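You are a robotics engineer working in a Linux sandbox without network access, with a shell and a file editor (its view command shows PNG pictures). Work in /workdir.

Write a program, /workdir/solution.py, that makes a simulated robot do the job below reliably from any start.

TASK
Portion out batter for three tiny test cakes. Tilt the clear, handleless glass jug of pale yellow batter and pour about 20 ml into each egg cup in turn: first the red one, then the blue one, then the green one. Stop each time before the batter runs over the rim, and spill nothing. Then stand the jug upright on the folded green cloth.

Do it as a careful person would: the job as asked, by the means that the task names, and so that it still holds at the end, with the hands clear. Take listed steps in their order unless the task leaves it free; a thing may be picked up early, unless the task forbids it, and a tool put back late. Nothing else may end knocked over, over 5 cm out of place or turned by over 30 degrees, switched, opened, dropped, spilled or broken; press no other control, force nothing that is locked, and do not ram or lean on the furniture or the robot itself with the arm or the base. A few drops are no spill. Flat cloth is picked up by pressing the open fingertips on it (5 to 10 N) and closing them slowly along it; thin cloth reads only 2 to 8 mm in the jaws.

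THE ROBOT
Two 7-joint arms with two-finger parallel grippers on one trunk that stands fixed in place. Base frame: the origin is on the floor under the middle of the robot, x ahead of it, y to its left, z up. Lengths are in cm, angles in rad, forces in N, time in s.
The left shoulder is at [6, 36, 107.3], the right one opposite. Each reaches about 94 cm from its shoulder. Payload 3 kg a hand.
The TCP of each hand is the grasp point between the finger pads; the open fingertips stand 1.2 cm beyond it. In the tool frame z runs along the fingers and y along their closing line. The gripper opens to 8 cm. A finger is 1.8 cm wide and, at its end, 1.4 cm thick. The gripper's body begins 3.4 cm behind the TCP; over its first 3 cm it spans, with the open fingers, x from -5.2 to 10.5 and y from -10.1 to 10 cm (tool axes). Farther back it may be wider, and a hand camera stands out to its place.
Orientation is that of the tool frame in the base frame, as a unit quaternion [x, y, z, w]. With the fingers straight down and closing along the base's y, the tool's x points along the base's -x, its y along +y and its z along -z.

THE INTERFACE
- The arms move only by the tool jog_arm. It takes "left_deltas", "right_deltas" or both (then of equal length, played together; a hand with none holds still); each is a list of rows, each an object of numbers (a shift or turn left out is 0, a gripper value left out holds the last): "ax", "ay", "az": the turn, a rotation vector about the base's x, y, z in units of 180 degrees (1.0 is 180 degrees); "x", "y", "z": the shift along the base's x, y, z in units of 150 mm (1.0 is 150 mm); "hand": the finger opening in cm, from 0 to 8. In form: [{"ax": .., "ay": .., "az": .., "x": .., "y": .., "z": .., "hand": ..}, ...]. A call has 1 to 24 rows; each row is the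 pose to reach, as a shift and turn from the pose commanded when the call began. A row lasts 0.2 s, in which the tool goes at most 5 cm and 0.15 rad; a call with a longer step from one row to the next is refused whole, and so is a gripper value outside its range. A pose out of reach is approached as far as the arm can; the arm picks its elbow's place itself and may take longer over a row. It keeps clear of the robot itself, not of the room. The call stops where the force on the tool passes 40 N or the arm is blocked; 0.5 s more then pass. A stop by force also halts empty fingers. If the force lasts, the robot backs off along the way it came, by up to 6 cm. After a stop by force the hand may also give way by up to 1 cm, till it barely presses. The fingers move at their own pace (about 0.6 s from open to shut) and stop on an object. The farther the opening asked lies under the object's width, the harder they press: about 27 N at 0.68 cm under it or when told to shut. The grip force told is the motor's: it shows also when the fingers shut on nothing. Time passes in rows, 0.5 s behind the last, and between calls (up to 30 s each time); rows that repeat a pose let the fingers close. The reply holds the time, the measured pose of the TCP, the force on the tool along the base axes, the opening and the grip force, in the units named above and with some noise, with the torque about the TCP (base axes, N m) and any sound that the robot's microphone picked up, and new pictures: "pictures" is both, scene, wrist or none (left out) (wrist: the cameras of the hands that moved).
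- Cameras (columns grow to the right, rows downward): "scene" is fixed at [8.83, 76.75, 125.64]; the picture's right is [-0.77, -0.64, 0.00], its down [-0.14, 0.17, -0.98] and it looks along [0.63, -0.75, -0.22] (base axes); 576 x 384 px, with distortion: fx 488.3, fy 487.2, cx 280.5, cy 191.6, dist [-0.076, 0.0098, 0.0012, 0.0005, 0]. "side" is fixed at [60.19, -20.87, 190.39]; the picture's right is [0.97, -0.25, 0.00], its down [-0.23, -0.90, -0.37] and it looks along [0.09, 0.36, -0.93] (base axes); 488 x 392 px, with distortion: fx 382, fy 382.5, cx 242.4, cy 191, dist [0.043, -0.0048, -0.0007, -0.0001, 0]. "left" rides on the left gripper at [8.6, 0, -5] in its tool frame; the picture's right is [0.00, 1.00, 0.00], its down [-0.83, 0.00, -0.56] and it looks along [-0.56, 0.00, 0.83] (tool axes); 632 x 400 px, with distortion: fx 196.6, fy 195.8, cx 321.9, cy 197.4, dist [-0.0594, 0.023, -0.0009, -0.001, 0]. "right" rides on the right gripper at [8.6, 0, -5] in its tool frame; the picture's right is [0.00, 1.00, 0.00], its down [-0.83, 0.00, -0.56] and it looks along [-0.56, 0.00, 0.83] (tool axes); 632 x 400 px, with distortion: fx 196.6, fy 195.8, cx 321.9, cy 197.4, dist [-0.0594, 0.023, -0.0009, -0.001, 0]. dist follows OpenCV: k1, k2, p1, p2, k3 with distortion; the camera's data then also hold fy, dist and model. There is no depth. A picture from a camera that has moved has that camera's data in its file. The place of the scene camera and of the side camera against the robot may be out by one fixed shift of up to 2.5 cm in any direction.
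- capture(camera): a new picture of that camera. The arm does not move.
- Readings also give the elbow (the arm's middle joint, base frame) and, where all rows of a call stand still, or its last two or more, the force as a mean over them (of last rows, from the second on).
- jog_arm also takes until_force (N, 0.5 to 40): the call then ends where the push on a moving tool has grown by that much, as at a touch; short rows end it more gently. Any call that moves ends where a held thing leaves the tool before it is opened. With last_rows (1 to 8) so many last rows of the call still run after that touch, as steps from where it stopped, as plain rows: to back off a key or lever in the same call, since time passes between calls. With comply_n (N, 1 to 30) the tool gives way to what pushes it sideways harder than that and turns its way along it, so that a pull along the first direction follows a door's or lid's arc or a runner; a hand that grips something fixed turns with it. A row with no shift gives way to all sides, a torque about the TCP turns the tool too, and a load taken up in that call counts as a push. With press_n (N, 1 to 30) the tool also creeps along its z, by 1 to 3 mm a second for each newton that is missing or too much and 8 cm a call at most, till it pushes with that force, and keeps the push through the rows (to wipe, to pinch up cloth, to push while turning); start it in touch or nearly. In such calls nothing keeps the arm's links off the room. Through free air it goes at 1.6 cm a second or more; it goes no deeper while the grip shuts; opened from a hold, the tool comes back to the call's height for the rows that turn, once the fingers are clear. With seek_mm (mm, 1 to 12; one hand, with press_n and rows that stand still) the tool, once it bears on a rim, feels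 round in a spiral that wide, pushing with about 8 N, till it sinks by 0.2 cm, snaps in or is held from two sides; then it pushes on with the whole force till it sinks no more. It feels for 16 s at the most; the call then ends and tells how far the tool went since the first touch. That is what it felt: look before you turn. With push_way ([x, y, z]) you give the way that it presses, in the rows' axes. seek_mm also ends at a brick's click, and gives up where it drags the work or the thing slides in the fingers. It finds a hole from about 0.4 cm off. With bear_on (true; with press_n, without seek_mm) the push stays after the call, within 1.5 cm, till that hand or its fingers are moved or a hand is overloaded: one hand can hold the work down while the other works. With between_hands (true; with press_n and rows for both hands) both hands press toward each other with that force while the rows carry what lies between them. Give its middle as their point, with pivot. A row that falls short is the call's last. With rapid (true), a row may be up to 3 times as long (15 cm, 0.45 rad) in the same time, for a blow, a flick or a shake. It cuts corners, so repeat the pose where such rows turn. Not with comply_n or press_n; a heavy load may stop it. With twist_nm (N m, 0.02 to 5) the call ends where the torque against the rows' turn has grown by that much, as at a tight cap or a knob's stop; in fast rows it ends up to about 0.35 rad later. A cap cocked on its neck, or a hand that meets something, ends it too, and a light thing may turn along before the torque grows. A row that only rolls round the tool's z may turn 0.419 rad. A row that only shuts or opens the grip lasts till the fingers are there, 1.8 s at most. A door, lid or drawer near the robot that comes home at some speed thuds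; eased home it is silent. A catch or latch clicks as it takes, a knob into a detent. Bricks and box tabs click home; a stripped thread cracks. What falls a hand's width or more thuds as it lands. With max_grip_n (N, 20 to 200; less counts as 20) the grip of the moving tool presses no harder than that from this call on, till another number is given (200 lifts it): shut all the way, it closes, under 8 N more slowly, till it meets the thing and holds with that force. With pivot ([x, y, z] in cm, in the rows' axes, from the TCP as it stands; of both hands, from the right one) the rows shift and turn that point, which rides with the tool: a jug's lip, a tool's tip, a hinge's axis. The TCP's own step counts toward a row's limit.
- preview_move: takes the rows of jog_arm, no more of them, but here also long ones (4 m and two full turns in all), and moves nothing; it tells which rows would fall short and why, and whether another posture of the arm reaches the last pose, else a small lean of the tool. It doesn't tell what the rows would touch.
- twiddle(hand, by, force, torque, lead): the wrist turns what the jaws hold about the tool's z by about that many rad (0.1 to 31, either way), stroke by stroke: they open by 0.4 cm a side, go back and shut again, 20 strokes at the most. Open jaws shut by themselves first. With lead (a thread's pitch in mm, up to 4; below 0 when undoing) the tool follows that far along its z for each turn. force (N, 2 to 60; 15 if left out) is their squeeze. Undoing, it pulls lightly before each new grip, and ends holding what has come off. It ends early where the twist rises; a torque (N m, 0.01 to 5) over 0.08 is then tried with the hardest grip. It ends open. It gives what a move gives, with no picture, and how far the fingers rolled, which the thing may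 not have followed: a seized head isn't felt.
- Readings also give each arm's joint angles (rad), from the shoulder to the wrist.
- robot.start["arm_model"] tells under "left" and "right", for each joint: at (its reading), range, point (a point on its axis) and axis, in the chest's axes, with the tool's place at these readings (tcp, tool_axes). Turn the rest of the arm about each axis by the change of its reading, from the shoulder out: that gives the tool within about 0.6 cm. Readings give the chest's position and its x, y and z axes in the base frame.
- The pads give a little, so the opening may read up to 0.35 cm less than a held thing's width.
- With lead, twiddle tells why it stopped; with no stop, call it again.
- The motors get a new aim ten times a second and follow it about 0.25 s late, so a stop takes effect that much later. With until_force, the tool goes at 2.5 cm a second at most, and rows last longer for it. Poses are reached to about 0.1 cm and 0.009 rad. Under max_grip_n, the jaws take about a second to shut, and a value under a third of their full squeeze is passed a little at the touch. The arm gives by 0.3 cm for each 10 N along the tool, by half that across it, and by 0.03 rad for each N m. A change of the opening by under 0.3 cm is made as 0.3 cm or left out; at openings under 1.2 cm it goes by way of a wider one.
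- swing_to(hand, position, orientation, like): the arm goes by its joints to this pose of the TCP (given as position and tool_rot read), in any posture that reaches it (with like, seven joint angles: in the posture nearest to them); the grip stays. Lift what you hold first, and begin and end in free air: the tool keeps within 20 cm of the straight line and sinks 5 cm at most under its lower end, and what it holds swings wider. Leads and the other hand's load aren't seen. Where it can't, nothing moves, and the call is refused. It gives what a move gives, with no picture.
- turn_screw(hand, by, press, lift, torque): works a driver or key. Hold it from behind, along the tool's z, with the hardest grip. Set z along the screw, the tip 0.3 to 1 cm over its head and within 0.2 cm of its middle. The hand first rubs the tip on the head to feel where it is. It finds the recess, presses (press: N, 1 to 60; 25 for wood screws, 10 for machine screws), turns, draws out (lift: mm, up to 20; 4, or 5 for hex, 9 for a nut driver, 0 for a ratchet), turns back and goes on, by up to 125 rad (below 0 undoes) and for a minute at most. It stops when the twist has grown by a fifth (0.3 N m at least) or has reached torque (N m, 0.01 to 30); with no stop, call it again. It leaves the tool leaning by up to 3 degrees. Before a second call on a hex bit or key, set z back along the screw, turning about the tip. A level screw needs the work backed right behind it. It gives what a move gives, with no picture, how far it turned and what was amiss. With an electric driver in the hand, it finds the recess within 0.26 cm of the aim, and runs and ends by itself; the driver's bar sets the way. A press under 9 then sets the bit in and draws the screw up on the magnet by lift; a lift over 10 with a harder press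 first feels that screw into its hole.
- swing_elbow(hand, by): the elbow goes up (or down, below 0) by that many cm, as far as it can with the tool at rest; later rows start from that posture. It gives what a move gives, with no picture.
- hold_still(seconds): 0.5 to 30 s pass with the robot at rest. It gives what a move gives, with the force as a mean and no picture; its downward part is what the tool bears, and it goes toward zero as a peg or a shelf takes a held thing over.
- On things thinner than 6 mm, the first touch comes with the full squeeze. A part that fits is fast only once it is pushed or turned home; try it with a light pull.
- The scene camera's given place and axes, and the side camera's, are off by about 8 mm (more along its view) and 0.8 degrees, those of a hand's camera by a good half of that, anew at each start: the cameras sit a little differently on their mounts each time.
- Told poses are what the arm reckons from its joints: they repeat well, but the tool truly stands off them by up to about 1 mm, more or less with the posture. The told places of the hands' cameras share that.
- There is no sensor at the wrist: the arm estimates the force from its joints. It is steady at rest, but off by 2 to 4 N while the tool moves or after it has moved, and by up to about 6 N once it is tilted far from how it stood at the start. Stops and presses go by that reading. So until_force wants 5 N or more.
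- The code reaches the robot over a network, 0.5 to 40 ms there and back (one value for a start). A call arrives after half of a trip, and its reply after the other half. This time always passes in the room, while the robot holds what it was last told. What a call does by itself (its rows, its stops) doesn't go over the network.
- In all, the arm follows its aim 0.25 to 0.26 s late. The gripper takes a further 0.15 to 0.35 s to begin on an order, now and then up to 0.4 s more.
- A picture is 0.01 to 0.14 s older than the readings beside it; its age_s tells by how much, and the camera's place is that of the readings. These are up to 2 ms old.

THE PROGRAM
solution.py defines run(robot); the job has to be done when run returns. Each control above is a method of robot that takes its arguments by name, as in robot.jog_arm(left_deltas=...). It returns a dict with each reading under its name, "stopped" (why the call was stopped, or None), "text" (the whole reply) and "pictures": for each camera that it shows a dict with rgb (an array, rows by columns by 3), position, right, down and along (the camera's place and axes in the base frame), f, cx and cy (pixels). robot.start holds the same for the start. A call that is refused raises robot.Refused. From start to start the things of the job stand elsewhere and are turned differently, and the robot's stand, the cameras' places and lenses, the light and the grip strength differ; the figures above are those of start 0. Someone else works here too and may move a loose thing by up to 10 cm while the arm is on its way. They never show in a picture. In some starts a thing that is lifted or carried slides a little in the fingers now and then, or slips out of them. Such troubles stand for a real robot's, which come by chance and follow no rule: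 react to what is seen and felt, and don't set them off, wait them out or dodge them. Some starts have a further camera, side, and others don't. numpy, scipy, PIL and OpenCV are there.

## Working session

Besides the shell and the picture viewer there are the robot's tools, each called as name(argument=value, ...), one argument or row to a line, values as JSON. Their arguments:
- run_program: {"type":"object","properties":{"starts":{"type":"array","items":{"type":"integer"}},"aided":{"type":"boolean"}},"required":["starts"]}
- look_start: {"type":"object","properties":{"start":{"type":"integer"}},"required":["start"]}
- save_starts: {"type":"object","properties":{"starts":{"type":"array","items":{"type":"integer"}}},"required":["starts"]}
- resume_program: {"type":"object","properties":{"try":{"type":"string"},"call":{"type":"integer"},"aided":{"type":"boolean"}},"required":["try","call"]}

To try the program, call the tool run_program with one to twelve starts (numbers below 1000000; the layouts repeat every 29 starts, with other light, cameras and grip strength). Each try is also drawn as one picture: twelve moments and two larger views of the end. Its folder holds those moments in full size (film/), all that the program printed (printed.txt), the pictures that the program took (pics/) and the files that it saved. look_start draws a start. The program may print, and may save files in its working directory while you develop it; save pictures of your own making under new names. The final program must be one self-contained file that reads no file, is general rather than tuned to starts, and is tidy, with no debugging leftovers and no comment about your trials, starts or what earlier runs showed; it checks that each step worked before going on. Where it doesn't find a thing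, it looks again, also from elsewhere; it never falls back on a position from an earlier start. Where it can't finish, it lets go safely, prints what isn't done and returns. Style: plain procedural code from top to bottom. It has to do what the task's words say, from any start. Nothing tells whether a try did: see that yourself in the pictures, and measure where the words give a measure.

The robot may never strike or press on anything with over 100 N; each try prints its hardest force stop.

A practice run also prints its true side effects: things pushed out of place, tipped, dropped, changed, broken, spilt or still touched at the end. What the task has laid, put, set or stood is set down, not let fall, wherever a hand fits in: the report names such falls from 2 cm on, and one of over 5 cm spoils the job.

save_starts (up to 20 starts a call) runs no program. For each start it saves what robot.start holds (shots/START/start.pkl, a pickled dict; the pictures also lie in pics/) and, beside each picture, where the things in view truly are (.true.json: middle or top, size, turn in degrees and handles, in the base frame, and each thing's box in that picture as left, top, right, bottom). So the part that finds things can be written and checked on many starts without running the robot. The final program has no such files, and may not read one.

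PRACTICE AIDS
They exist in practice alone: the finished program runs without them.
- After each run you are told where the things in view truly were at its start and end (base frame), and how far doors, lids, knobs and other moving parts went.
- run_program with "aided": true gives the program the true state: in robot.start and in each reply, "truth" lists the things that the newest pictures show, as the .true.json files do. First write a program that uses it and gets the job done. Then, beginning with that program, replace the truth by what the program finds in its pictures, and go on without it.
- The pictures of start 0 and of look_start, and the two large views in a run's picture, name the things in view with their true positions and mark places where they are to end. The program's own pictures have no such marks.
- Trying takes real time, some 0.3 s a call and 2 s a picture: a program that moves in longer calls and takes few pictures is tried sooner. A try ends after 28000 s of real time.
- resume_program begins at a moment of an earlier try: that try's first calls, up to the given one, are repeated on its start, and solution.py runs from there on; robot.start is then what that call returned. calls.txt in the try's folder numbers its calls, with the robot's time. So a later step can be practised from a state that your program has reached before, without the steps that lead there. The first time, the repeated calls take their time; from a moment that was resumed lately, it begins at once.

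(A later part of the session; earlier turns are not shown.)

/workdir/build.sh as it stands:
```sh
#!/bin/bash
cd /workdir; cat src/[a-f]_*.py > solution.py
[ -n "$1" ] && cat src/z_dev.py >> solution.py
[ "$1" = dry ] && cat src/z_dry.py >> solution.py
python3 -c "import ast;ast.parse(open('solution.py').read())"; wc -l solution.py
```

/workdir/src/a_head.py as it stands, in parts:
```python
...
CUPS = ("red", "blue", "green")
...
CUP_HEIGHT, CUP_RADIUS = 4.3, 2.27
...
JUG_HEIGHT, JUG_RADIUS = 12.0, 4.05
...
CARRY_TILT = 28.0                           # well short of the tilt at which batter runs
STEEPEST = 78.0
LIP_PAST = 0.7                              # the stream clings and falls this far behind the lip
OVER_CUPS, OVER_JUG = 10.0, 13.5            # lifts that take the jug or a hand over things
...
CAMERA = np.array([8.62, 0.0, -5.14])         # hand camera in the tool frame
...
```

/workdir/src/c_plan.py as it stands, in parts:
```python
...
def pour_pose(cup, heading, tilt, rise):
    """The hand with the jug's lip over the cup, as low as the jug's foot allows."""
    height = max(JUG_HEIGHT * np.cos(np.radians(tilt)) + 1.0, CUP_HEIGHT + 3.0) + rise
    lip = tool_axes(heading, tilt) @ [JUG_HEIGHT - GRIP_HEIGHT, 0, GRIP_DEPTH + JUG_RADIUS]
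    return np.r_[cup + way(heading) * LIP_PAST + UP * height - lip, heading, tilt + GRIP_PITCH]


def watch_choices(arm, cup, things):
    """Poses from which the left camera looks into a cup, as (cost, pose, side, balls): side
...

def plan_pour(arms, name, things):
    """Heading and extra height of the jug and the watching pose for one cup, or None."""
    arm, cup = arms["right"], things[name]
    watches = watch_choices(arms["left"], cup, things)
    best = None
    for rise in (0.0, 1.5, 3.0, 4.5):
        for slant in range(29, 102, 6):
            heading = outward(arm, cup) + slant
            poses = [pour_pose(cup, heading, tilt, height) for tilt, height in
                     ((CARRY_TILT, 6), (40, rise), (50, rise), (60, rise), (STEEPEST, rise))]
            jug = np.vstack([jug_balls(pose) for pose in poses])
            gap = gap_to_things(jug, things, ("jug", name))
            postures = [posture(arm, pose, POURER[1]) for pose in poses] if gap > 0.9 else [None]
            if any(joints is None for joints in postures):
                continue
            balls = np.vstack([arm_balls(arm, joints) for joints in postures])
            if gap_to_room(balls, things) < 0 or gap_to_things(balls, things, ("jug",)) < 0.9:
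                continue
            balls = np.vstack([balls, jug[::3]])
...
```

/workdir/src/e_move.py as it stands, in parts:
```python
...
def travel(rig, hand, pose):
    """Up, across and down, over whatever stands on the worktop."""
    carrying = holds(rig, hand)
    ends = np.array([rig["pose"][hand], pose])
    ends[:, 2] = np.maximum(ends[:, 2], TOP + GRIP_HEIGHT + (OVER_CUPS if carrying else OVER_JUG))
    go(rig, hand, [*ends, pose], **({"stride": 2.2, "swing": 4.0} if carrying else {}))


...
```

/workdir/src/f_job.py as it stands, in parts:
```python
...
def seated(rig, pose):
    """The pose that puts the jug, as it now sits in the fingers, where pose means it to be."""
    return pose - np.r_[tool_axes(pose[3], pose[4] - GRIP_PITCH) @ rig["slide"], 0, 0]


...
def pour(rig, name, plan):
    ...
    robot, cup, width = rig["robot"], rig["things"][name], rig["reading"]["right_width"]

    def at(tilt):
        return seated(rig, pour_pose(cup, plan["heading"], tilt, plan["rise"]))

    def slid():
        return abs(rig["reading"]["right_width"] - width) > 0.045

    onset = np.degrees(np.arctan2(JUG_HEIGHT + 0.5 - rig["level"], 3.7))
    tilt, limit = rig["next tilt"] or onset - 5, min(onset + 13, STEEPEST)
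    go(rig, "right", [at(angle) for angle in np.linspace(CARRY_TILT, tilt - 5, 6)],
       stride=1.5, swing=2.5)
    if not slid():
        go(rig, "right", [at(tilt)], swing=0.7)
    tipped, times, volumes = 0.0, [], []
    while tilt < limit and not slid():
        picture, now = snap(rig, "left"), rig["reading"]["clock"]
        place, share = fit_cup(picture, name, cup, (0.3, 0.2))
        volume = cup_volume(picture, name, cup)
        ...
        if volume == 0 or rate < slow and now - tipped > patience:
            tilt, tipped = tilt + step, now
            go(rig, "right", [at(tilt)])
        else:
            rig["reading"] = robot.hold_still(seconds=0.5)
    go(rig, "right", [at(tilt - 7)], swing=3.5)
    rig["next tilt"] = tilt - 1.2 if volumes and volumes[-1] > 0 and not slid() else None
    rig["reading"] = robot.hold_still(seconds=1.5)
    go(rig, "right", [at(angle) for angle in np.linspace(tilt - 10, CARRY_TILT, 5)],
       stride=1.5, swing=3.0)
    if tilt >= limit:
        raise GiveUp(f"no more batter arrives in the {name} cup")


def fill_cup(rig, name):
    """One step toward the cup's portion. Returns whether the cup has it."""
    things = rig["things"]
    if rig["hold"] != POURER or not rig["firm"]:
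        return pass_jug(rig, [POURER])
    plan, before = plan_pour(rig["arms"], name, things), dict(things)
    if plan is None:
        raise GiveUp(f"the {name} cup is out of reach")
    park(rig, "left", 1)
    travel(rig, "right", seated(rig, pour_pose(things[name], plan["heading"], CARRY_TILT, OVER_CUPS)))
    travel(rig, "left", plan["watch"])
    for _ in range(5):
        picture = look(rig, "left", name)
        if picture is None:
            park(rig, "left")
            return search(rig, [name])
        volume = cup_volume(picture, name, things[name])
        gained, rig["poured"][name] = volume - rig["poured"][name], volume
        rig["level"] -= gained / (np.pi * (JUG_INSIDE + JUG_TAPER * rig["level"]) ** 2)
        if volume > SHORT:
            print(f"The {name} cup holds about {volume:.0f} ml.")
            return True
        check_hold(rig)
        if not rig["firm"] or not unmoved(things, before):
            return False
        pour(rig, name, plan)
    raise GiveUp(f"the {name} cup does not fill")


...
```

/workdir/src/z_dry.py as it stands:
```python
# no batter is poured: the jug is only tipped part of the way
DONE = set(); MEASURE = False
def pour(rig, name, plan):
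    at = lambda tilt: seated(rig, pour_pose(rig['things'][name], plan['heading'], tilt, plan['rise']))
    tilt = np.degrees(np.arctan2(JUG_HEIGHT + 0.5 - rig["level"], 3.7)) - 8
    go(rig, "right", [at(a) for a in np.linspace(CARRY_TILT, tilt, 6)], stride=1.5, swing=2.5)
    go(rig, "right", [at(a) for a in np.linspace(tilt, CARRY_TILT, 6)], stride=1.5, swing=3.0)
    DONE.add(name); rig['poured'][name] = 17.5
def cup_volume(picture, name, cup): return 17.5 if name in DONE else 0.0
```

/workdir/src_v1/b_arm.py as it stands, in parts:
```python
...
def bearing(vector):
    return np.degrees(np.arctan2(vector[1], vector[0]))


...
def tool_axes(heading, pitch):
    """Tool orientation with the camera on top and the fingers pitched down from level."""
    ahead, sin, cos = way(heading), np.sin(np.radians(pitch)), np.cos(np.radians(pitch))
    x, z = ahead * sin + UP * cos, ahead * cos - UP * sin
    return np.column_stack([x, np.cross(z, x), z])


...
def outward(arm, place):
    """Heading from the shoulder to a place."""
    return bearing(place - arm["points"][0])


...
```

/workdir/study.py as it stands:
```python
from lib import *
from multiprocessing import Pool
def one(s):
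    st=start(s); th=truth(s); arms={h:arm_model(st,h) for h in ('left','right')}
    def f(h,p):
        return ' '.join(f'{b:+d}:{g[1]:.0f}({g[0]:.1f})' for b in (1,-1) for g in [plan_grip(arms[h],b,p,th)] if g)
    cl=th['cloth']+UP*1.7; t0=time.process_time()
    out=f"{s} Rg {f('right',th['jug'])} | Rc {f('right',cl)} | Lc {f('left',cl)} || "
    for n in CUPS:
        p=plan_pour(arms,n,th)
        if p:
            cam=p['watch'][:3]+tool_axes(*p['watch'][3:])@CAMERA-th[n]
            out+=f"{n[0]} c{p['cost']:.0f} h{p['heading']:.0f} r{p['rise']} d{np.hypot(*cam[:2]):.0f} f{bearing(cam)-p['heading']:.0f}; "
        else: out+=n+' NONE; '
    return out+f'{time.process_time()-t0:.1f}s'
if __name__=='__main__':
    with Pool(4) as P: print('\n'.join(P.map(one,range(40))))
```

```bash
cd /workdir && for s in 1 3 4; do echo == $s; grep -vE "cup_level|  T\[" runs/008_start$s/printed.txt | head -14 | cut -c1-160; grep cup_level runs/008_start$s/printed.txt | awk '{if($4!=p){f=0;p=$4}; if($5>0&&!f){print "first",$4,$9;f=1}; last[$4]=$9" "$5} END{for(k in last)print "last",k,last[k]}'; done
```

```text
== 1
[2] t=0.0 search {'red': [62.6, -19.1], 'blue': [82.9, -28.0], 'green': [61.5, -37.7], 'jug': [70.7, -7.9], 'cloth': [77.0, 41.5]}
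[3] t=3.3 plan_pour ((-1, 'red'), {'cost': 13.0, 'heading': np.float64(2.6186665758134318), 'rise': 0.0, 'watch': array([  68.46,   -8.88,   98.33, -120.  ,   2
[3] t=3.3 plan_pour ((-1, 'blue'), {'cost': np.float64(17.452114301857875), 'heading': np.float64(15.930646989571187), 'rise': 0.0, 'watch': array([ 83.44, -13.
[3] t=3.3 plan_pour ((-1, 'green'), {'cost': 16.0, 'heading': np.float64(0.24771755530107464), 'rise': 0.0, 'watch': array([  65.34,  -23.38,  101.33, -105.  , 
[3] t=3.3 plan_pour ((1, 'red'), {'cost': 13.0, 'heading': np.float64(69.61866657581344), 'rise': 0.0, 'watch': array([ 56.65,  -8.88,  98.33, -60.  ,  24.  ])}
[3] t=3.3 plan_pour ((1, 'blue'), {'cost': 13.0, 'heading': np.float64(66.93064698957119), 'rise': 0.0, 'watch': array([ 77.04, -17.77,  98.33, -60.  ,  24.  ])
[3] t=3.3 plan_pour ((1, 'green'), {'cost': 16.0, 'heading': np.float64(51.24771755530107), 'rise': 0.0, 'watch': array([ 57.68, -23.38, 101.33, -75.  ,  24.  ]
[6] t=11.0 camera_mount (array([-0.03,  0.2 ,  0.05, -0.33, -0.49,  0.29]), np.float64(1.0))
[6] t=11.0 look ('right', 'jug', True, array([71.14, -7.13, 91.  ]))
[8] t=13.2 look ('right', 'jug', True, array([71.23, -7.3 , 91.  ]))
[13] t=20.4 take_jug (('right', -1), ('right', -1), np.float64(7.246841982055801), array([ 70.79,  -7.07,  97.9 , -27.52,  12.  ]), 7.83, 40.0)
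[13] t=20.4 plan_pour ((-1, 'red'), {'cost': 13.0, 'heading': np.float64(2.6186665758134318), 'rise': 0.0, 'watch': array([  68.46,   -8.88,   98.33, -120.  ,  
[16] t=28.6 camera_mount (array([-0.79, -0.22,  0.65, -0.49, -0.39,  0.77]), np.float64(1.0))
[16] t=28.6 look ('left', 'red', True, array([ 63.  , -18.66,  91.  ]))
first red 54.7
first blue 55.3
first green 57.4
last red 28.0 3.03
last green 28.0 4.30
last blue 28.0 3.26
== 3
[2] t=0.0 search {'red': [68.6, -3.7], 'blue': [81.6, -11.7], 'green': [62.3, -26.8], 'jug': [71.6, 6.7], 'cloth': [71.5, 25.5]}
[3] t=3.3 plan_pour ((-1, 'red'), {'cost': 13.0, 'heading': np.float64(-2.721904074416514), 'rise': 0.0, 'watch': array([  74.49,    6.5 ,   98.33, -120.  ,   2
[3] t=3.3 plan_pour ((-1, 'blue'), {'cost': np.float64(15.857467614451075), 'heading': np.float64(19.790113826796443), 'rise': 0.0, 'watch': array([ 82.12,   0.
[3] t=3.3 plan_pour ((-1, 'green'), {'cost': 16.0, 'heading': np.float64(3.2608280260789453), 'rise': 0.0, 'watch': array([  66.12,  -12.52,  101.33, -105.  ,  
[3] t=3.3 plan_pour ((1, 'red'), {'cost': np.float64(14.027809592558349), 'heading': np.float64(80.27809592558349), 'rise': 0.0, 'watch': array([ 62.68,   6.5 ,
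[3] t=3.3 plan_pour ((1, 'blue'), {'cost': np.float64(15.379011382679645), 'heading': np.float64(78.79011382679644), 'rise': 0.0, 'watch': array([ 78.56,  -0.33
[3] t=3.3 plan_pour ((1, 'green'), {'cost': np.float64(13.726082802607895), 'heading': np.float64(62.26082802607895), 'rise': 0.0, 'watch': array([ 59.23, -15.4
[6] t=11.6 camera_mount (array([-0.5 , -0.04,  0.25,  0.13, -0.24,  0.28]), np.float64(1.0))
[6] t=11.6 look ('right', 'jug', True, array([71.86,  6.93, 91.  ]))
[8] t=13.7 look ('right', 'jug', True, array([71.99,  6.77, 91.  ]))
[13] t=20.9 take_jug (('right', -1), ('right', -1), np.float64(5.301607798568934), array([ 71.59,   7.07,  97.9 , -37.96,  12.  ]), 7.48, 21.2)
[13] t=20.9 plan_pour ((-1, 'red'), {'cost': 13.0, 'heading': np.float64(-2.721904074416514), 'rise': 0.0, 'watch': array([  74.49,    6.5 ,   98.33, -120.  ,  
[16] t=29.0 camera_mount (array([ 0.12,  0.19, -0.48, -0.07, -0.22, -0.08]), np.float64(1.0))
[16] t=29.0 look ('left', 'red', True, array([68.99, -3.75, 91.  ]))
first red 64.2
first blue 65.1
first green 65.4
last red 28.0 3.07
last green 28.0 2.67
last blue 28.0 3.10
== 4
[2] t=0.0 search {'red': [61.8, 3.4], 'blue': [84.4, -21.8], 'green': [71.1, -33.3], 'jug': [71.9, 0.4], 'cloth': [79.0, 37.5]}
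[3] t=3.3 plan_pour ((-1, 'red'), {'cost': 13.0, 'heading': np.float64(-2.7979231858375115), 'rise': 0.0, 'watch': array([  67.73,   13.62,   98.33, -120.  ,   
[3] t=3.3 plan_pour ((-1, 'blue'), {'cost': np.float64(18.573889662047996), 'heading': np.float64(12.246562602677969), 'rise': 0.0, 'watch': array([ 84.92,  -6.
[3] t=3.3 plan_pour ((-1, 'green'), {'cost': 17.0, 'heading': np.float64(4.406864908802028), 'rise': 0.0, 'watch': array([ 75.49, -18.97, 101.33, -80.  ,  24.  
[3] t=3.3 plan_pour ((1, 'red'), {'cost': np.float64(13.32020768141625), 'heading': np.float64(88.2020768141625), 'rise': 0.0, 'watch': array([ 53.48,  11.74,  
[3] t=3.3 plan_pour ((1, 'blue'), {'cost': np.float64(13.124656260267797), 'heading': np.float64(71.24656260267797), 'rise': 0.0, 'watch': array([ 78.51, -11.59
[3] t=3.3 plan_pour ((1, 'green'), {'cost': 13.0, 'heading': np.float64(55.40686490880203), 'rise': 0.0, 'watch': array([ 65.23, -23.03,  98.33, -60.  ,  24.  ]
[6] t=11.6 camera_mount (array([ 0.17,  0.33,  0.23, -0.15, -0.34, -0.21]), np.float64(1.0))
[6] t=11.6 look ('right', 'jug', True, array([71.46,  0.86, 91.  ]))
[8] t=14.2 look ('right', 'jug', True, array([71.47,  1.05, 91.  ]))
[10] t=16.0 look ('right', 'jug', True, array([71.4 ,  1.05, 91.  ]))
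[12] t=17.8 look ('right', 'jug', True, array([71.45,  1.12, 91.  ]))
[17] t=24.9 take_jug (('right', 1), ('right', 1), np.float64(6.940381366029133), array([ 71.55,   0.63,  97.9 , 100.5 ,  12.  ]), 7.5, 42.1)
[17] t=24.9 plan_pour ((1, 'red'), {'cost': np.float64(13.32020768141625), 'heading': np.float64(88.2020768141625), 'rise': 0.0, 'watch': array([ 53.48,  11.74,
first red 56.3
first blue 57.2
first green 58.4
last red 28.0 2.71
last green 28.0 3.06
last blue 28.0 3.19
```

```bash
cd /workdir && python3 - <<'E'
def sub(f,a,b,cnt=1):
    s=open(f).read(); assert a in s,(f,a); open(f,'w').write(s.replace(a,b,cnt))
f='src/c_plan.py'
sub(f,'''def plan_pour(arms, name, things):
    """Heading and extra height of the jug and the watching pose for one cup, or None."""
    arm, cup = arms["right"], things[name]
    watches = watch_choices(arms["left"], cup, things)
    best = None
    for rise in (0.0, 1.5, 3.0, 4.5):
        for slant in range(29, 102, 6):
            heading = outward(arm, cup) + slant
            poses = [pour_pose(cup, heading, tilt, height) for tilt, height in
                     ((CARRY_TILT, 6), (40, rise), (50, rise), (60, rise), (STEEPEST, rise))]
''','''def onset(level):
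    """The tilt at which batter starts to run out of the jug."""
    return 90 - 4.85 * level


def plan_pour(arms, name, things, level):
    """Heading and extra height of the jug and the watching pose for one cup, or None."""
    arm, cup = arms["right"], things[name]
    watches = watch_choices(arms["left"], cup, things)
    best = None
    for rise in (0.0, 1.0, 2.0, 3.0, 4.5):
        for slant in range(41, 102, 4):
            heading = outward(arm, cup) + slant
            poses = [pour_pose(cup, heading, CARRY_TILT, 6)] + [
                pour_pose(cup, heading, onset(level) + more, rise) for more in (-12, -4, 4.5)]
''')
f='src/f_job.py'
sub(f,'''    onset = np.degrees(np.arctan2(JUG_HEIGHT + 0.5 - rig["level"], 3.7))
    tilt, limit = rig["next tilt"] or onset - 5, min(onset + 13, STEEPEST)
''','''    tilt, limit = rig["next tilt"] or onset(rig["level"]) - 4.5, onset(rig["level"]) + 10
''')
sub(f,'plan_pour(rig["arms"], name, things)','plan_pour(rig["arms"], name, things, rig["level"])')
sub('src/a_head.py','STEEPEST = 78.0\n','')
sub('src/z_dry.py','np.degrees(np.arctan2(JUG_HEIGHT + 0.5 - rig["level"], 3.7)) - 8','onset(rig["level"]) - 7')
E
sed -n '/^def pour_pose/,/^def watch/p' src/c_plan.py; sed -n '/^def fill_cup/,/^# ---/p' src/f_job.py
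```

```text
def pour_pose(cup, heading, tilt, rise):
    """The hand with the jug's lip over the cup, as low as the jug's foot allows."""
    height = max(JUG_HEIGHT * np.cos(np.radians(tilt)) + 1.0, CUP_HEIGHT + 3.0) + rise
    lip = tool_axes(heading, tilt) @ [JUG_HEIGHT - GRIP_HEIGHT, 0, GRIP_DEPTH + JUG_RADIUS]
    return np.r_[cup + way(heading) * LIP_PAST + UP * height - lip, heading, tilt + GRIP_PITCH]


def watch_choices(arm, cup, things):
def fill_cup(rig, name):
    """One step toward the cup's portion. Returns whether the cup has it."""
    things = rig["things"]
    if rig["hold"] != POURER or not rig["firm"]:
        return pass_jug(rig, [POURER])
    plan, before = plan_pour(rig["arms"], name, things, rig["level"]), dict(things)
    if plan is None:
        raise GiveUp(f"the {name} cup is out of reach")
    park(rig, "left", 1)
    travel(rig, "right", seated(rig, pour_pose(things[name], plan["heading"], CARRY_TILT, OVER_CUPS)))
    travel(rig, "left", plan["watch"])
    for _ in range(5):
        picture = look(rig, "left", name)
        if picture is None:
            park(rig, "left")
            return search(rig, [name])
        volume = cup_volume(picture, name, things[name])
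        gained, rig["poured"][name] = volume - rig["poured"][name], volume
        rig["level"] -= gained / (np.pi * (JUG_INSIDE + JUG_TAPER * rig["level"]) ** 2)
        if volume > SHORT:
            print(f"The {name} cup holds about {volume:.0f} ml.")
            return True
        check_hold(rig)
        if not rig["firm"] or not unmoved(things, before):
            return False
        pour(rig, name, plan)
    raise GiveUp(f"the {name} cup does not fill")


# ---------------------------------------------------------------- the job
```

```bash
cd /workdir && python3 - <<'E'
def sub(f,a,b,cnt=1):
    s=open(f).read(); assert a in s,(f,a); open(f,'w').write(s.replace(a,b,cnt))
f='src/c_plan.py'
sub(f,'''    """The hand with the jug's lip over the cup, as low as the jug's foot allows."""
    height = max(JUG_HEIGHT * np.cos(np.radians(tilt)) + 1.0, CUP_HEIGHT + 3.0) + rise
''','''    """The hand with the jug's lip over the cup. The jug's foot sinks from above the cups to
    just above the worktop while it is tipped."""
    foot = np.interp(tilt, [CARRY_TILT, 48], [8.5, 1.0])
    height = max(foot + JUG_HEIGHT * np.cos(np.radians(tilt)), CUP_HEIGHT + 3.0) + rise
''')
sub(f,'''            poses = [pour_pose(cup, heading, CARRY_TILT, 6)] + [
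                pour_pose(cup, heading, onset(level) + more, rise) for more in (-12, -4, 4.5)]
''','''            poses = [pour_pose(cup, heading, tilt, rise)
                     for tilt in (CARRY_TILT, 42, 48, onset(level) - 2, onset(level) + 4.5)]
''')
f='src/f_job.py'
sub(f,'''    travel(rig, "right", seated(rig, pour_pose(things[name], plan["heading"], CARRY_TILT, OVER_CUPS)))
''','''    ready = pour_pose(things[name], plan["heading"], CARRY_TILT, plan["rise"])
    travel(rig, "right", seated(rig, ready))
''')
sub(f,'np.linspace(CARRY_TILT, tilt - 5, 6)','np.linspace(CARRY_TILT, tilt - 5, 9)')
sub(f,'np.linspace(tilt - 10, CARRY_TILT, 5)','np.linspace(tilt - 10, CARRY_TILT, 8)')
s=open('study.py').read()
a=s.index('    out=f'); b=s.index('if __name__')
s=s[:a]+'''    out=f"{s} "
    for L in (7.8,5.0):
      for i,n in enumerate(CUPS):
        p=plan_pour(arms,n,th,L-0.45*i)
        if p:
            cam=p['watch'][:3]+tool_axes(*p['watch'][3:])@CAMERA-th[n]
            out+=f"{n[0]} h{p['heading']:.0f} r{p['rise']:.0f} d{np.hypot(*cam[:2]):.0f} f{bearing(cam)-p['heading']:.0f}; "
        else: out+=n+' NONE; '
      out+=' || '
    return out+f'{time.process_time()-t0:.1f}s'
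'''+s[b:].replace('range(40)','range(29)').replace('Pool(4)','Pool(2)')
open('study.py','w').write(s)
E
time python3 study.py
```

```text
0 r h69 r0 d13 f51; b h67 r0 d13 f53; g h59 r0 d13 f46;  || r h85 r0 d13 f35; b h79 r0 d13 f41; g h75 r0 d13 f30;  || 3.6s
1 r h58 r0 d13 f47; b h55 r0 d13 f50; g h44 r0 d16 f61;  || r h74 r0 d13 f31; b h67 r0 d13 f38; g h60 r0 d16 f45;  || 3.3s
2 r h86 r0 d13 f49; b h84 r0 d13 f36; g h53 r0 d13 f52;  || r h98 r0 d13 f37; b h84 r0 d13 f36; g h69 r0 d13 f36;  || 2.9s
3 r h68 r0 d13 f52; b h67 r0 d13 f38; g h54 r0 d13 f51;  || r h84 r0 d13 f36; b h79 r0 d13 f26; g h70 r0 d13 f35;  || 3.2s
4 r h77 r0 d13 f43; b h60 r0 d13 f60; g h48 r0 d13 f57;  || r h93 r0 d13 f27; b h72 r0 d13 f48; g h64 r0 d13 f41;  || 3.7s
5 r h65 r0 d13 f55; b h65 r0 d13 f55; g h58 r0 d16 f47;  || r h81 r2 d13 f39; b h77 r0 d13 f43; g h74 r0 d16 f31;  || 2.9s
6 r h56 r0 d13 f49; b h59 r0 d13 f61; g h45 r0 d16 f60;  || r h72 r0 d13 f33; b h71 r0 d13 f49; g h61 r0 d16 f44;  || 3.2s
7 r h85 r0 d13 f35; b h58 r0 d16 f62; g h57 r0 d13 f48;  || r h85 r0 d13 f35; b h70 r0 d16 f50; g h73 r0 d13 f32;  || 2.5s
8 r h64 r0 d13 f41; b h65 r0 d13 f40; g h51 r0 d16 f54;  || r h80 r0 d13 f25; b h65 r0 d13 f40; g h67 r0 d16 f38;  || 2.8s
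9 r h68 r0 d13 f52; b h60 r0 d13 f45; g h49 r0 d16 f56;  || r h80 r0 d13 f40; b h72 r0 d13 f33; g h65 r0 d16 f40;  || 3.7s
10 r h62 r0 d13 f58; b h91 r1 d16 f14; g h49 r0 d16 f56;  || r h78 r1 d13 f42; b h91 r1 d16 f14; g h65 r0 d16 f40;  || 2.1s
11 r h65 r0 d13 f55; b h59 r0 d13 f61; g h57 r0 d13 f48;  || r h81 r3 d13 f39; b h71 r0 d13 f49; g h73 r0 d13 f32;  || 2.4s
12 r h83 r0 d13 f52; b h61 r0 d13 f59; g h58 r0 d13 f47;  || r h95 r0 d13 f40; b h69 r0 d13 f51; g h74 r0 d13 f31;  || 3.1s
13 r h89 r0 d13 f31; b h59 r0 d13 f31; g h54 r0 d16 f51;  || r h121 r0 d13 f-1; b h71 r0 d16 f49; g h70 r0 d16 f35;  || 3.0s
14 r h83 r0 d13 f52; b h62 r0 d13 f58; g h53 r0 d13 f52;  || r h95 r0 d13 f40; b h74 r0 d13 f46; g h69 r0 d13 f36;  || 3.3s
15 r h69 r0 d13 f51; b h61 r4 d16 f59; g h50 r0 d13 f40;  || r h85 r0 d13 f35; b h69 r4 d16 f51; g h66 r0 d13 f24;  || 3.0s
16 r h70 r0 d13 f50; b h69 r0 d13 f36; g h56 r0 d13 f19;  || r h86 r0 d13 f34; b h69 r0 d13 f36; g h72 r0 d13 f3;  || 2.6s
17 r h64 r0 d13 f56; b h54 r0 d13 f51; g h53 r0 d16 f52;  || r h80 r0 d13 f40; b h66 r0 d13 f39; g h69 r0 d16 f36;  || 2.8s
18 r h72 r0 d13 f48; b h63 r0 d13 f57; g h56 r0 d13 f19;  || r h88 r0 d13 f32; b h75 r0 d13 f45; g h72 r0 d13 f3;  || 3.1s
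19 r h63 r0 d13 f57; b h59 r0 d13 f46; g h52 r0 d16 f53;  || r h79 r0 d13 f41; b h71 r0 d13 f34; g h68 r0 d16 f37;  || 3.1s
20 r h67 r0 d13 f53; b h66 r0 d13 f54; g h59 r0 d16 f46;  || r h83 r0 d13 f37; b h78 r0 d13 f42; g h75 r0 d16 f30;  || 2.9s
21 r h68 r0 d13 f52; b h61 r0 d13 f59; g h50 r0 d13 f55;  || r h84 r0 d13 f36; b h69 r0 d13 f51; g h66 r0 d13 f39;  || 3.6s
22 r h59 r3 d13 f46; b h57 r0 d13 f63; g h55 r0 d13 f50;  || r h75 r4 d13 f30; b h69 r0 d13 f51; g h71 r0 d13 f34;  || 2.7s
23 r h73 r0 d13 f47; b h62 r0 d13 f43; g h53 r0 d13 f52;  || r h85 r0 d13 f35; b h74 r0 d13 f31; g h69 r0 d13 f36;  || 3.4s
24 r h126 r0 d13 f-6; b h62 r0 d13 f43; g h62 r0 d13 f28;  || r h126 r0 d13 f-6; b h74 r0 d13 f31; g h78 r0 d13 f12;  || 2.2s
25 r h69 r0 d13 f51; b h61 r0 d13 f44; g h55 r0 d16 f50;  || r h85 r0 d13 f35; b h69 r0 d13 f36; g h71 r0 d16 f34;  || 3.1s
26 r h126 r0 d13 f-6; b h64 r0 d13 f56; g h59 r0 d16 f46;  || r h126 r0 d13 f-6; b h72 r0 d13 f48; g h75 r0 d16 f30;  || 2.0s
27 r h71 r0 d13 f49; b h60 r0 d13 f60; g h55 r0 d13 f20;  || r h87 r0 d13 f33; b h72 r0 d13 f48; g h71 r0 d13 f4;  || 2.6s
28 r h73 r0 d13 f47; b h58 r0 d13 f47; g h59 r0 d16 f46;  || r h89 r0 d13 f31; b h70 r0 d13 f35; g h75 r0 d16 f30;  || 2.4s
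real	0m46.042s
user	1m26.330s
sys	0m0.368s
```

```bash
cd /workdir && ./build.sh dry
```

```text
1079 solution.py
```

run_program(
  starts=[0,1,2,3,5,7,9,10,11,15,24,25],
  aided=true,
)

```text
start 0: the program ran to its end; ended at 136 s after 71 calls; force stops 0; side effects: none; picture: runs/015_start0/film.png
truly, at the start (base frame, cm): jug of waffle batter middle [72.5, 17.4, 97.0], turned -79.0 degrees; egg cup middle [68.1, -2.8, 93.1], turned 109.0 degrees; egg cup middle [83.4, -10.3, 93.1], turned -121.0 degrees; egg cup middle [64.7, -21.2, 93.1], turned -42.0 degrees; folded cleaning cloth middle [79.2, 38.9, 91.8], turned 153.0 degrees; hob power key middle [64.4, -48.0, 91.6], slid to -0.0 (shut 0.0, open 0.2); hob minus key middle [64.4, -52.0, 91.6], slid to -0.0 (shut 0.0, open 0.2)
truly, at the end (base frame, cm): jug of waffle batter middle [79.1, 38.4, 98.6], turned -78.0 degrees; egg cup middle [68.1, -2.8, 93.1], turned 109.0 degrees; egg cup middle [83.4, -10.3, 93.1], turned -121.0 degrees; egg cup middle [64.7, -21.2, 93.1], turned -42.0 degrees; folded cleaning cloth middle [79.2, 38.9, 91.8], turned 153.0 degrees; hob power key middle [64.4, -48.0, 91.6], slid to -0.0 (shut 0.0, open 0.2); hob minus key middle [64.4, -52.0, 91.6], slid to -0.0 (shut 0.0, open 0.2); hob plus key middle [64.4, -56.0, 91.6], slid to -0.0 (shut 0.0, open 0.2); air fryer timer dial middle [83.3, 64.5, 112.9], turned to 0.0 degrees (shut 0.0, open 270.0)
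truly, parts that move: hob power key slides from 0 (shut) to 2 (open) mm: -0 at the start, -0 to -0 on the way, -0 at the end; hob minus key slides from 0 (shut) to 2 (open) mm: -0 at the start, -0 to -0 on the way, -0 at the end; air fryer timer dial turns from 0 (shut) to 270 (open) degrees: 0 at the start, 0 to 0 on the way, 0 at the end; hob plus key slides from 0 (shut) to 2 (open) mm: -0 at the start, -0 to -0 on the way, -0 at the end; hob one zone key slides from 0 (shut) to 2 (open) mm: -0 at the start, -0 to -0 on the way, -0 at the end; hob two zone key slides from 0 (shut) to 2 (open) mm: -0 at the start, -0 to -0 on the way, -0 at the end; hob three zone key slides from 0 (shut) to 2 (open) mm: -0 at the start, -0 to -0 on the way, -0 at the end; top tableware drawer slides from 0 (shut) to 450 (open) mm: 0 at the start, 0 to 0 on the way, 0 at the end
 jug [72.4 17.9 97. ] -78.0 0 t 17.8
[13] t=19.7 fit_surface [ 1.52 -0.01  0.91] 0.97 level 7.23 slide [ 0.19 -0.01 -0.04] true 
  T[14] in hand [ 0.11  0.03  0.96 -0.02] w 7.47 yaw 1
[14] t=20.7 take_jug ('right', 1) ('right', 1) [72.58 17.05 97.9  99.7  12.  ] w 7.47 f 26.4
[14] t=20.7 plan_pour red c13 h73 r0.0 [ 62.2    7.06  98.33 -60.    24.  ]
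[17] t=29.1 camera_mount [ 0.48 -0.46  0.14 -0.3  -0.62 -0.01] 1.00
[17] t=29.1 look ('left', 'red') True [68.11 -2.91] err [ 0.01 -0.11]
[18] t=29.1 fit_surface [ 1.44 -0.02  0.84] 0.88 level 7.42 slide [-0.08 -0.02 -0.11] true [ 0.    0.01 -0.03]
[21] t=34.9 look ('left', 'red') True [68.14 -2.92] err [ 0.04 -0.12]
The red cup holds about 18 ml.
[21] t=34.9 plan_pour blue c13 h68 r0.0 [ 77.55   0.19  98.33 -60.    24.  ]
[25] t=46.0 look ('left', 'blue') True [ 83.53 -10.23] err [0.13 0.07]
[26] t=46.0 fit_surface [ 1.43 -0.01  0.86] 0.93 level 7.42 slide [-0.09 -0.01 -0.09] true [ 0.05  0.02 -0.03]
[29] t=51.6 look ('left', 'blue') True [ 83.54 -10.24] err [0.14 0.06]
The blue cup holds about 18 ml.
[29] t=51.6 plan_pour green c13 h55 r0.0 [ 61.72  -9.49  98.33 -75.    24.  ]
[33] t=63.7 look ('left', 'green') True [ 64.49 -20.75] err [-0.21  0.45]
[34] t=63.7 fit_surface [1.48 0.01 0.87] 0.67 level 7.42 slide [-0.04  0.01 -0.08] true [ 0.01 -0.06  0.01]
[37] t=69.3 look ('left', 'green') True [ 64.48 -20.76] err [-0.22  0.44]
The green cup holds about 18 ml.
[40] t=80.3 fit_surface [ 1.46 -0.02  0.98] 0.92 level 7.42 slide [-0.06 -0.02  0.03] true [ 0.02  0.02 -0.  ]
[41] t=80.3 look ('left', None) True 
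  T[46] jug [81.5 15.3 97. ] -103.0 0 t 90.5
[46] t=90.5 leave_jug [81.48 15.24 91.  ] 75 None
[50] t=103.4 look ('left', 'jug') True [81.53 15.35] err [0.03 0.05]
[52] t=106.1 look ('left', 'jug') True [81.62 15.26] err [ 0.12 -0.04]
  T[55] jug [81.9 15.3 97. ] -104.0 0 t 110.6
[57] t=112.5 fit_surface [ 1.56 -0.04  0.77] 0.83 level 7.33 slide [ 0.13 -0.04 -0.18] true 
  T[58] in hand [ 0.06  0.02  0.75 -0.02] w 7.77 yaw 23
[58] t=113.5 take_jug ('left', -1) ('left', -1) [81.14 15.13 97.9  15.62 12.  ] w 7.77 f 26.8
[61] t=120.0 fit_surface [ 1.52 -0.04  0.83] 0.98 level 7.46 slide [-0.04 -0.04 -0.12] true [-0.04  0.   -0.05]
[62] t=120.0 look ('right', 'cloth') True [79.05 38.35] err [-0.15 -0.55]
  T[67] jug [79.1 38.4 98.6] -78.0 0 t 129.7
[67] t=129.7 leave_jug [79.05 38.35 92.7 ] 43 None
[69] t=131.4 look ('left', 'jug') True [78.96 38.4 ] err [-0.14 -0.  ]
The jug stands on the cloth.
end 71 136.2

start 1: the program ran to its end; ended at 139 s after 72 calls; force stops 0; side effects: none; picture: runs/015_start1/film.png
truly, at the start (base frame, cm): jug of waffle batter middle [71.2, -7.3, 97.0], turned -155.0 degrees; egg cup middle [62.9, -18.5, 93.1], turned 154.0 degrees; egg cup middle [83.5, -27.4, 93.1], turned 37.0 degrees; egg cup middle [61.7, -37.2, 93.1], turned -160.0 degrees; folded cleaning cloth middle [78.2, 41.3, 91.8], turned 78.0 degrees; hob power key middle [64.4, -58.0, 91.6], slid to -0.0 (shut 0.0, open 0.2)
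truly, at the end (base frame, cm): jug of waffle batter middle [78.0, 41.5, 98.6], turned -131.0 degrees; egg cup middle [62.9, -18.5, 93.1], turned 154.0 degrees; egg cup middle [83.5, -27.4, 93.1], turned 37.0 degrees; egg cup middle [61.7, -37.2, 93.1], turned -160.0 degrees; folded cleaning cloth middle [78.2, 41.3, 91.8], turned 78.0 degrees; air fryer timer dial middle [83.3, 54.5, 112.9], turned to 0.0 degrees (shut 0.0, open 270.0); hob power key middle [64.4, -58.0, 91.6], slid to -0.0 (shut 0.0, open 0.2); hob minus key middle [64.4, -62.0, 91.6], slid to -0.0 (shut 0.0, open 0.2); air fryer temperature dial middle [83.3, 63.5, 112.9], turned to 0.0 degrees (shut 0.0, open 270.0); hob plus key middle [64.4, -66.0, 91.6], slid to -0.0 (shut 0.0, open 0.2)
truly, parts that move: hob power key slides from 0 (shut) to 2 (open) mm: -0 at the start, -0 to -0 on the way, -0 at the end; air fryer timer dial turns from 0 (shut) to 270 (open) degrees: 0 at the start, 0 to 0 on the way, 0 at the end; air fryer temperature dial turns from 0 (shut) to 270 (open) degrees: 0 at the start, 0 to 0 on the way, 0 at the end; hob minus key slides from 0 (shut) to 2 (open) mm: -0 at the start, -0 to -0 on the way, -0 at the end; hob plus key slides from 0 (shut) to 2 (open) mm: -0 at the start, -0 to -0 on the way, -0 at the end; hob one zone key slides from 0 (shut) to 2 (open) mm: -0 at the start, -0 to -0 on the way, -0 at the end; top tableware drawer slides from 0 (shut) to 450 (open) mm: 0 at the start, 0 to 0 on the way, 0 at the end; top hob drawer slides from 0 (shut) to 450 (open) mm: 0 at the start, 0 to 0 on the way, 0 at the end
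-6.8 97. ] -154.0 0 t 15.1
[13] t=17.0 fit_surface [ 1.49 -0.05  0.83] 0.95 level 7.27 slide [ 0.12 -0.05 -0.12] true 
  T[14] in hand [ 0.08  0.02  0.87 -0.14] w 7.78 yaw 13
[14] t=18.0 take_jug ('right', 1) ('right', 1) [71.11 -7.66 97.9  84.98 12.  ] w 7.78 f 39.8
[14] t=18.0 plan_pour red c13 h58 r0.0 [ 59.5   -7.7   98.33 -75.    24.  ]
[17] t=26.6 camera_mount [-0.8  -0.23  0.64 -0.5  -0.3   0.71] 1.00
[17] t=26.6 look ('left', 'red') True [ 63.05 -18.71] err [ 0.15 -0.21]
[18] t=26.6 fit_surface [ 1.43 -0.03  0.72] 0.92 level 7.39 slide [-0.06 -0.03 -0.23] true [-0.07 -0.02 -0.1 ]
[21] t=32.4 look ('left', 'red') True [ 63.02 -18.68] err [ 0.12 -0.18]
The red cup holds about 18 ml.
[21] t=32.4 plan_pour blue c13 h55 r0.0 [ 79.89 -16.59  98.33 -75.    24.  ]
[25] t=45.7 look ('left', 'blue') True [ 83.45 -27.56] err [-0.05 -0.16]
[26] t=45.7 fit_surface [ 1.38 -0.06  0.75] 0.98 level 7.39 slide [-0.11 -0.06 -0.2 ] true [ 0.03  0.01 -0.1 ]
[29] t=51.3 look ('left', 'blue') True [ 83.47 -27.6 ] err [-0.03 -0.2 ]
The blue cup holds about 18 ml.
[29] t=51.3 plan_pour green c16 h39 r0.0 [ 61.5  -22.88 101.33 -90.    24.  ]
[33] t=65.1 look ('left', 'green') True [ 61.93 -37.4 ] err [ 0.23 -0.2 ]
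[34] t=65.1 fit_surface [ 1.35 -0.05  0.77] 0.75 level 7.39 slide [-0.14 -0.05 -0.18] true [ 0.02  0.04 -0.12]
[37] t=70.6 look ('left', 'green') True [ 61.91 -37.37] err [ 0.21 -0.17]
The green cup holds about 18 ml.
[40] t=81.5 fit_surface [ 1.48 -0.05  0.84] 0.92 level 7.39 slide [-0.01 -0.05 -0.11] true [-0.03 -0.01 -0.15]
[41] t=81.5 look ('left', None) True 
  T[46] jug [78.9 -4.  97. ] -174.0 0 t 91.4
[46] t=91.4 leave_jug [78.91 -4.   91.  ] 65 None
[50] t=103.3 look ('left', 'jug') True [79.12 -3.81] err [0.22 0.19]
[52] t=105.4 look ('left', 'jug') True [79.09 -3.9 ] err [0.19 0.1 ]
  T[55] jug [79.5 -3.9 97. ] -173.0 0 t 109.8
[57] t=111.8 fit_surface [ 1.54 -0.1   0.88] 1.00 level 7.37 slide [ 0.07 -0.1  -0.07] true 
  T[58] in hand [ 0.16 -0.08  0.92  0.82] w 7.51 yaw 4
[58] t=112.9 take_jug ('left', -1) ('left', -1) [78.59 -3.91 97.9   2.24 12.  ] w 7.51 f 40.4
[62] t=122.1 fit_surface [ 1.54 -0.06  1.  ] 1.00 level 7.44 slide [-0.   -0.06  0.05] true [-0.01 -0.05  0.04]
[63] t=122.1 look ('right', 'cloth') True [77.93 41.41] err [-0.27  0.11]
  T[68] jug [78.  41.5 98.6] -131.0 0 t 131.9
[68] t=131.9 leave_jug [77.93 41.41 92.7 ] 46 None
[70] t=133.7 look ('left', 'jug') True [77.97 41.71] err [-0.03  0.21]
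The jug stands on the cloth.
end 72 139.1

start 2: the program ran to its end; ended at 141 s after 76 calls; force stops 0; side effects: none; picture: runs/015_start2/film.png
truly, at the start (base frame, cm): jug of waffle batter middle [78.6, 14.4, 97.0], turned 92.0 degrees; egg cup middle [61.4, 11.4, 93.1], turned -44.0 degrees; egg cup middle [78.6, -21.6, 93.1], turned -115.0 degrees; egg cup middle [69.9, -27.4, 93.1], turned -41.0 degrees; folded cleaning cloth middle [73.7, 46.4, 91.8], turned -119.0 degrees; hob power key middle [64.4, -48.0, 91.6], slid to -0.0 (shut 0.0, open 0.2); hob minus key middle [64.4, -52.0, 91.6], slid to -0.0 (shut 0.0, open 0.2)
truly, at the end (base frame, cm): jug of waffle batter middle [73.8, 45.5, 98.6], turned 117.0 degrees; egg cup middle [61.4, 11.4, 93.1], turned -44.0 degrees; egg cup middle [78.6, -21.6, 93.1], turned -115.0 degrees; egg cup middle [69.9, -27.4, 93.1], turned -41.0 degrees; folded cleaning cloth middle [73.7, 46.4, 91.8], turned -119.0 degrees; hob power key middle [64.4, -48.0, 91.6], slid to -0.0 (shut 0.0, open 0.2); hob minus key middle [64.4, -52.0, 91.6], slid to -0.0 (shut 0.0, open 0.2); hob plus key middle [64.4, -56.0, 91.6], slid to -0.0 (shut 0.0, open 0.2); air fryer timer dial middle [83.3, 64.5, 112.9], turned to 0.0 degrees (shut 0.0, open 270.0)
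truly, parts that move: hob power key slides from 0 (shut) to 2 (open) mm: -0 at the start, -0 to -0 on the way, -0 at the end; hob minus key slides from 0 (shut) to 2 (open) mm: -0 at the start, -0 to -0 on the way, -0 at the end; air fryer timer dial turns from 0 (shut) to 270 (open) degrees: 0 at the start, 0 to 0 on the way, 0 at the end; hob plus key slides from 0 (shut) to 2 (open) mm: -0 at the start, -0 to -0 on the way, -0 at the end; hob one zone key slides from 0 (shut) to 2 (open) mm: -0 at the start, -0 to -0 on the way, -0 at the end; hob two zone key slides from 0 (shut) to 2 (open) mm: -0 at the start, -0 to -0 on the way, -0 at the end; hob three zone key slides from 0 (shut) to 2 (open) mm: -0 at the start, -0 to -0 on the way, -0 at the end; top tableware drawer slides from 0 (shut) to 450 (open) mm: 0 at the start, 0 to 0 on the way, 0 at the end
) ('right', 1) [78.32 13.99 97.9  65.78 12.  ] w 7.78 f 26.6
[18] t=22.9 plan_pour red c13 h89 r0.0 [ 53.16  19.16  98.33 -45.    24.  ]
[21] t=29.7 camera_mount [ 0.1   0.4   0.83 -0.01 -0.69  0.26] 0.99
[21] t=29.7 look ('left', 'red') True [61.23 11.6 ] err [-0.17  0.2 ]
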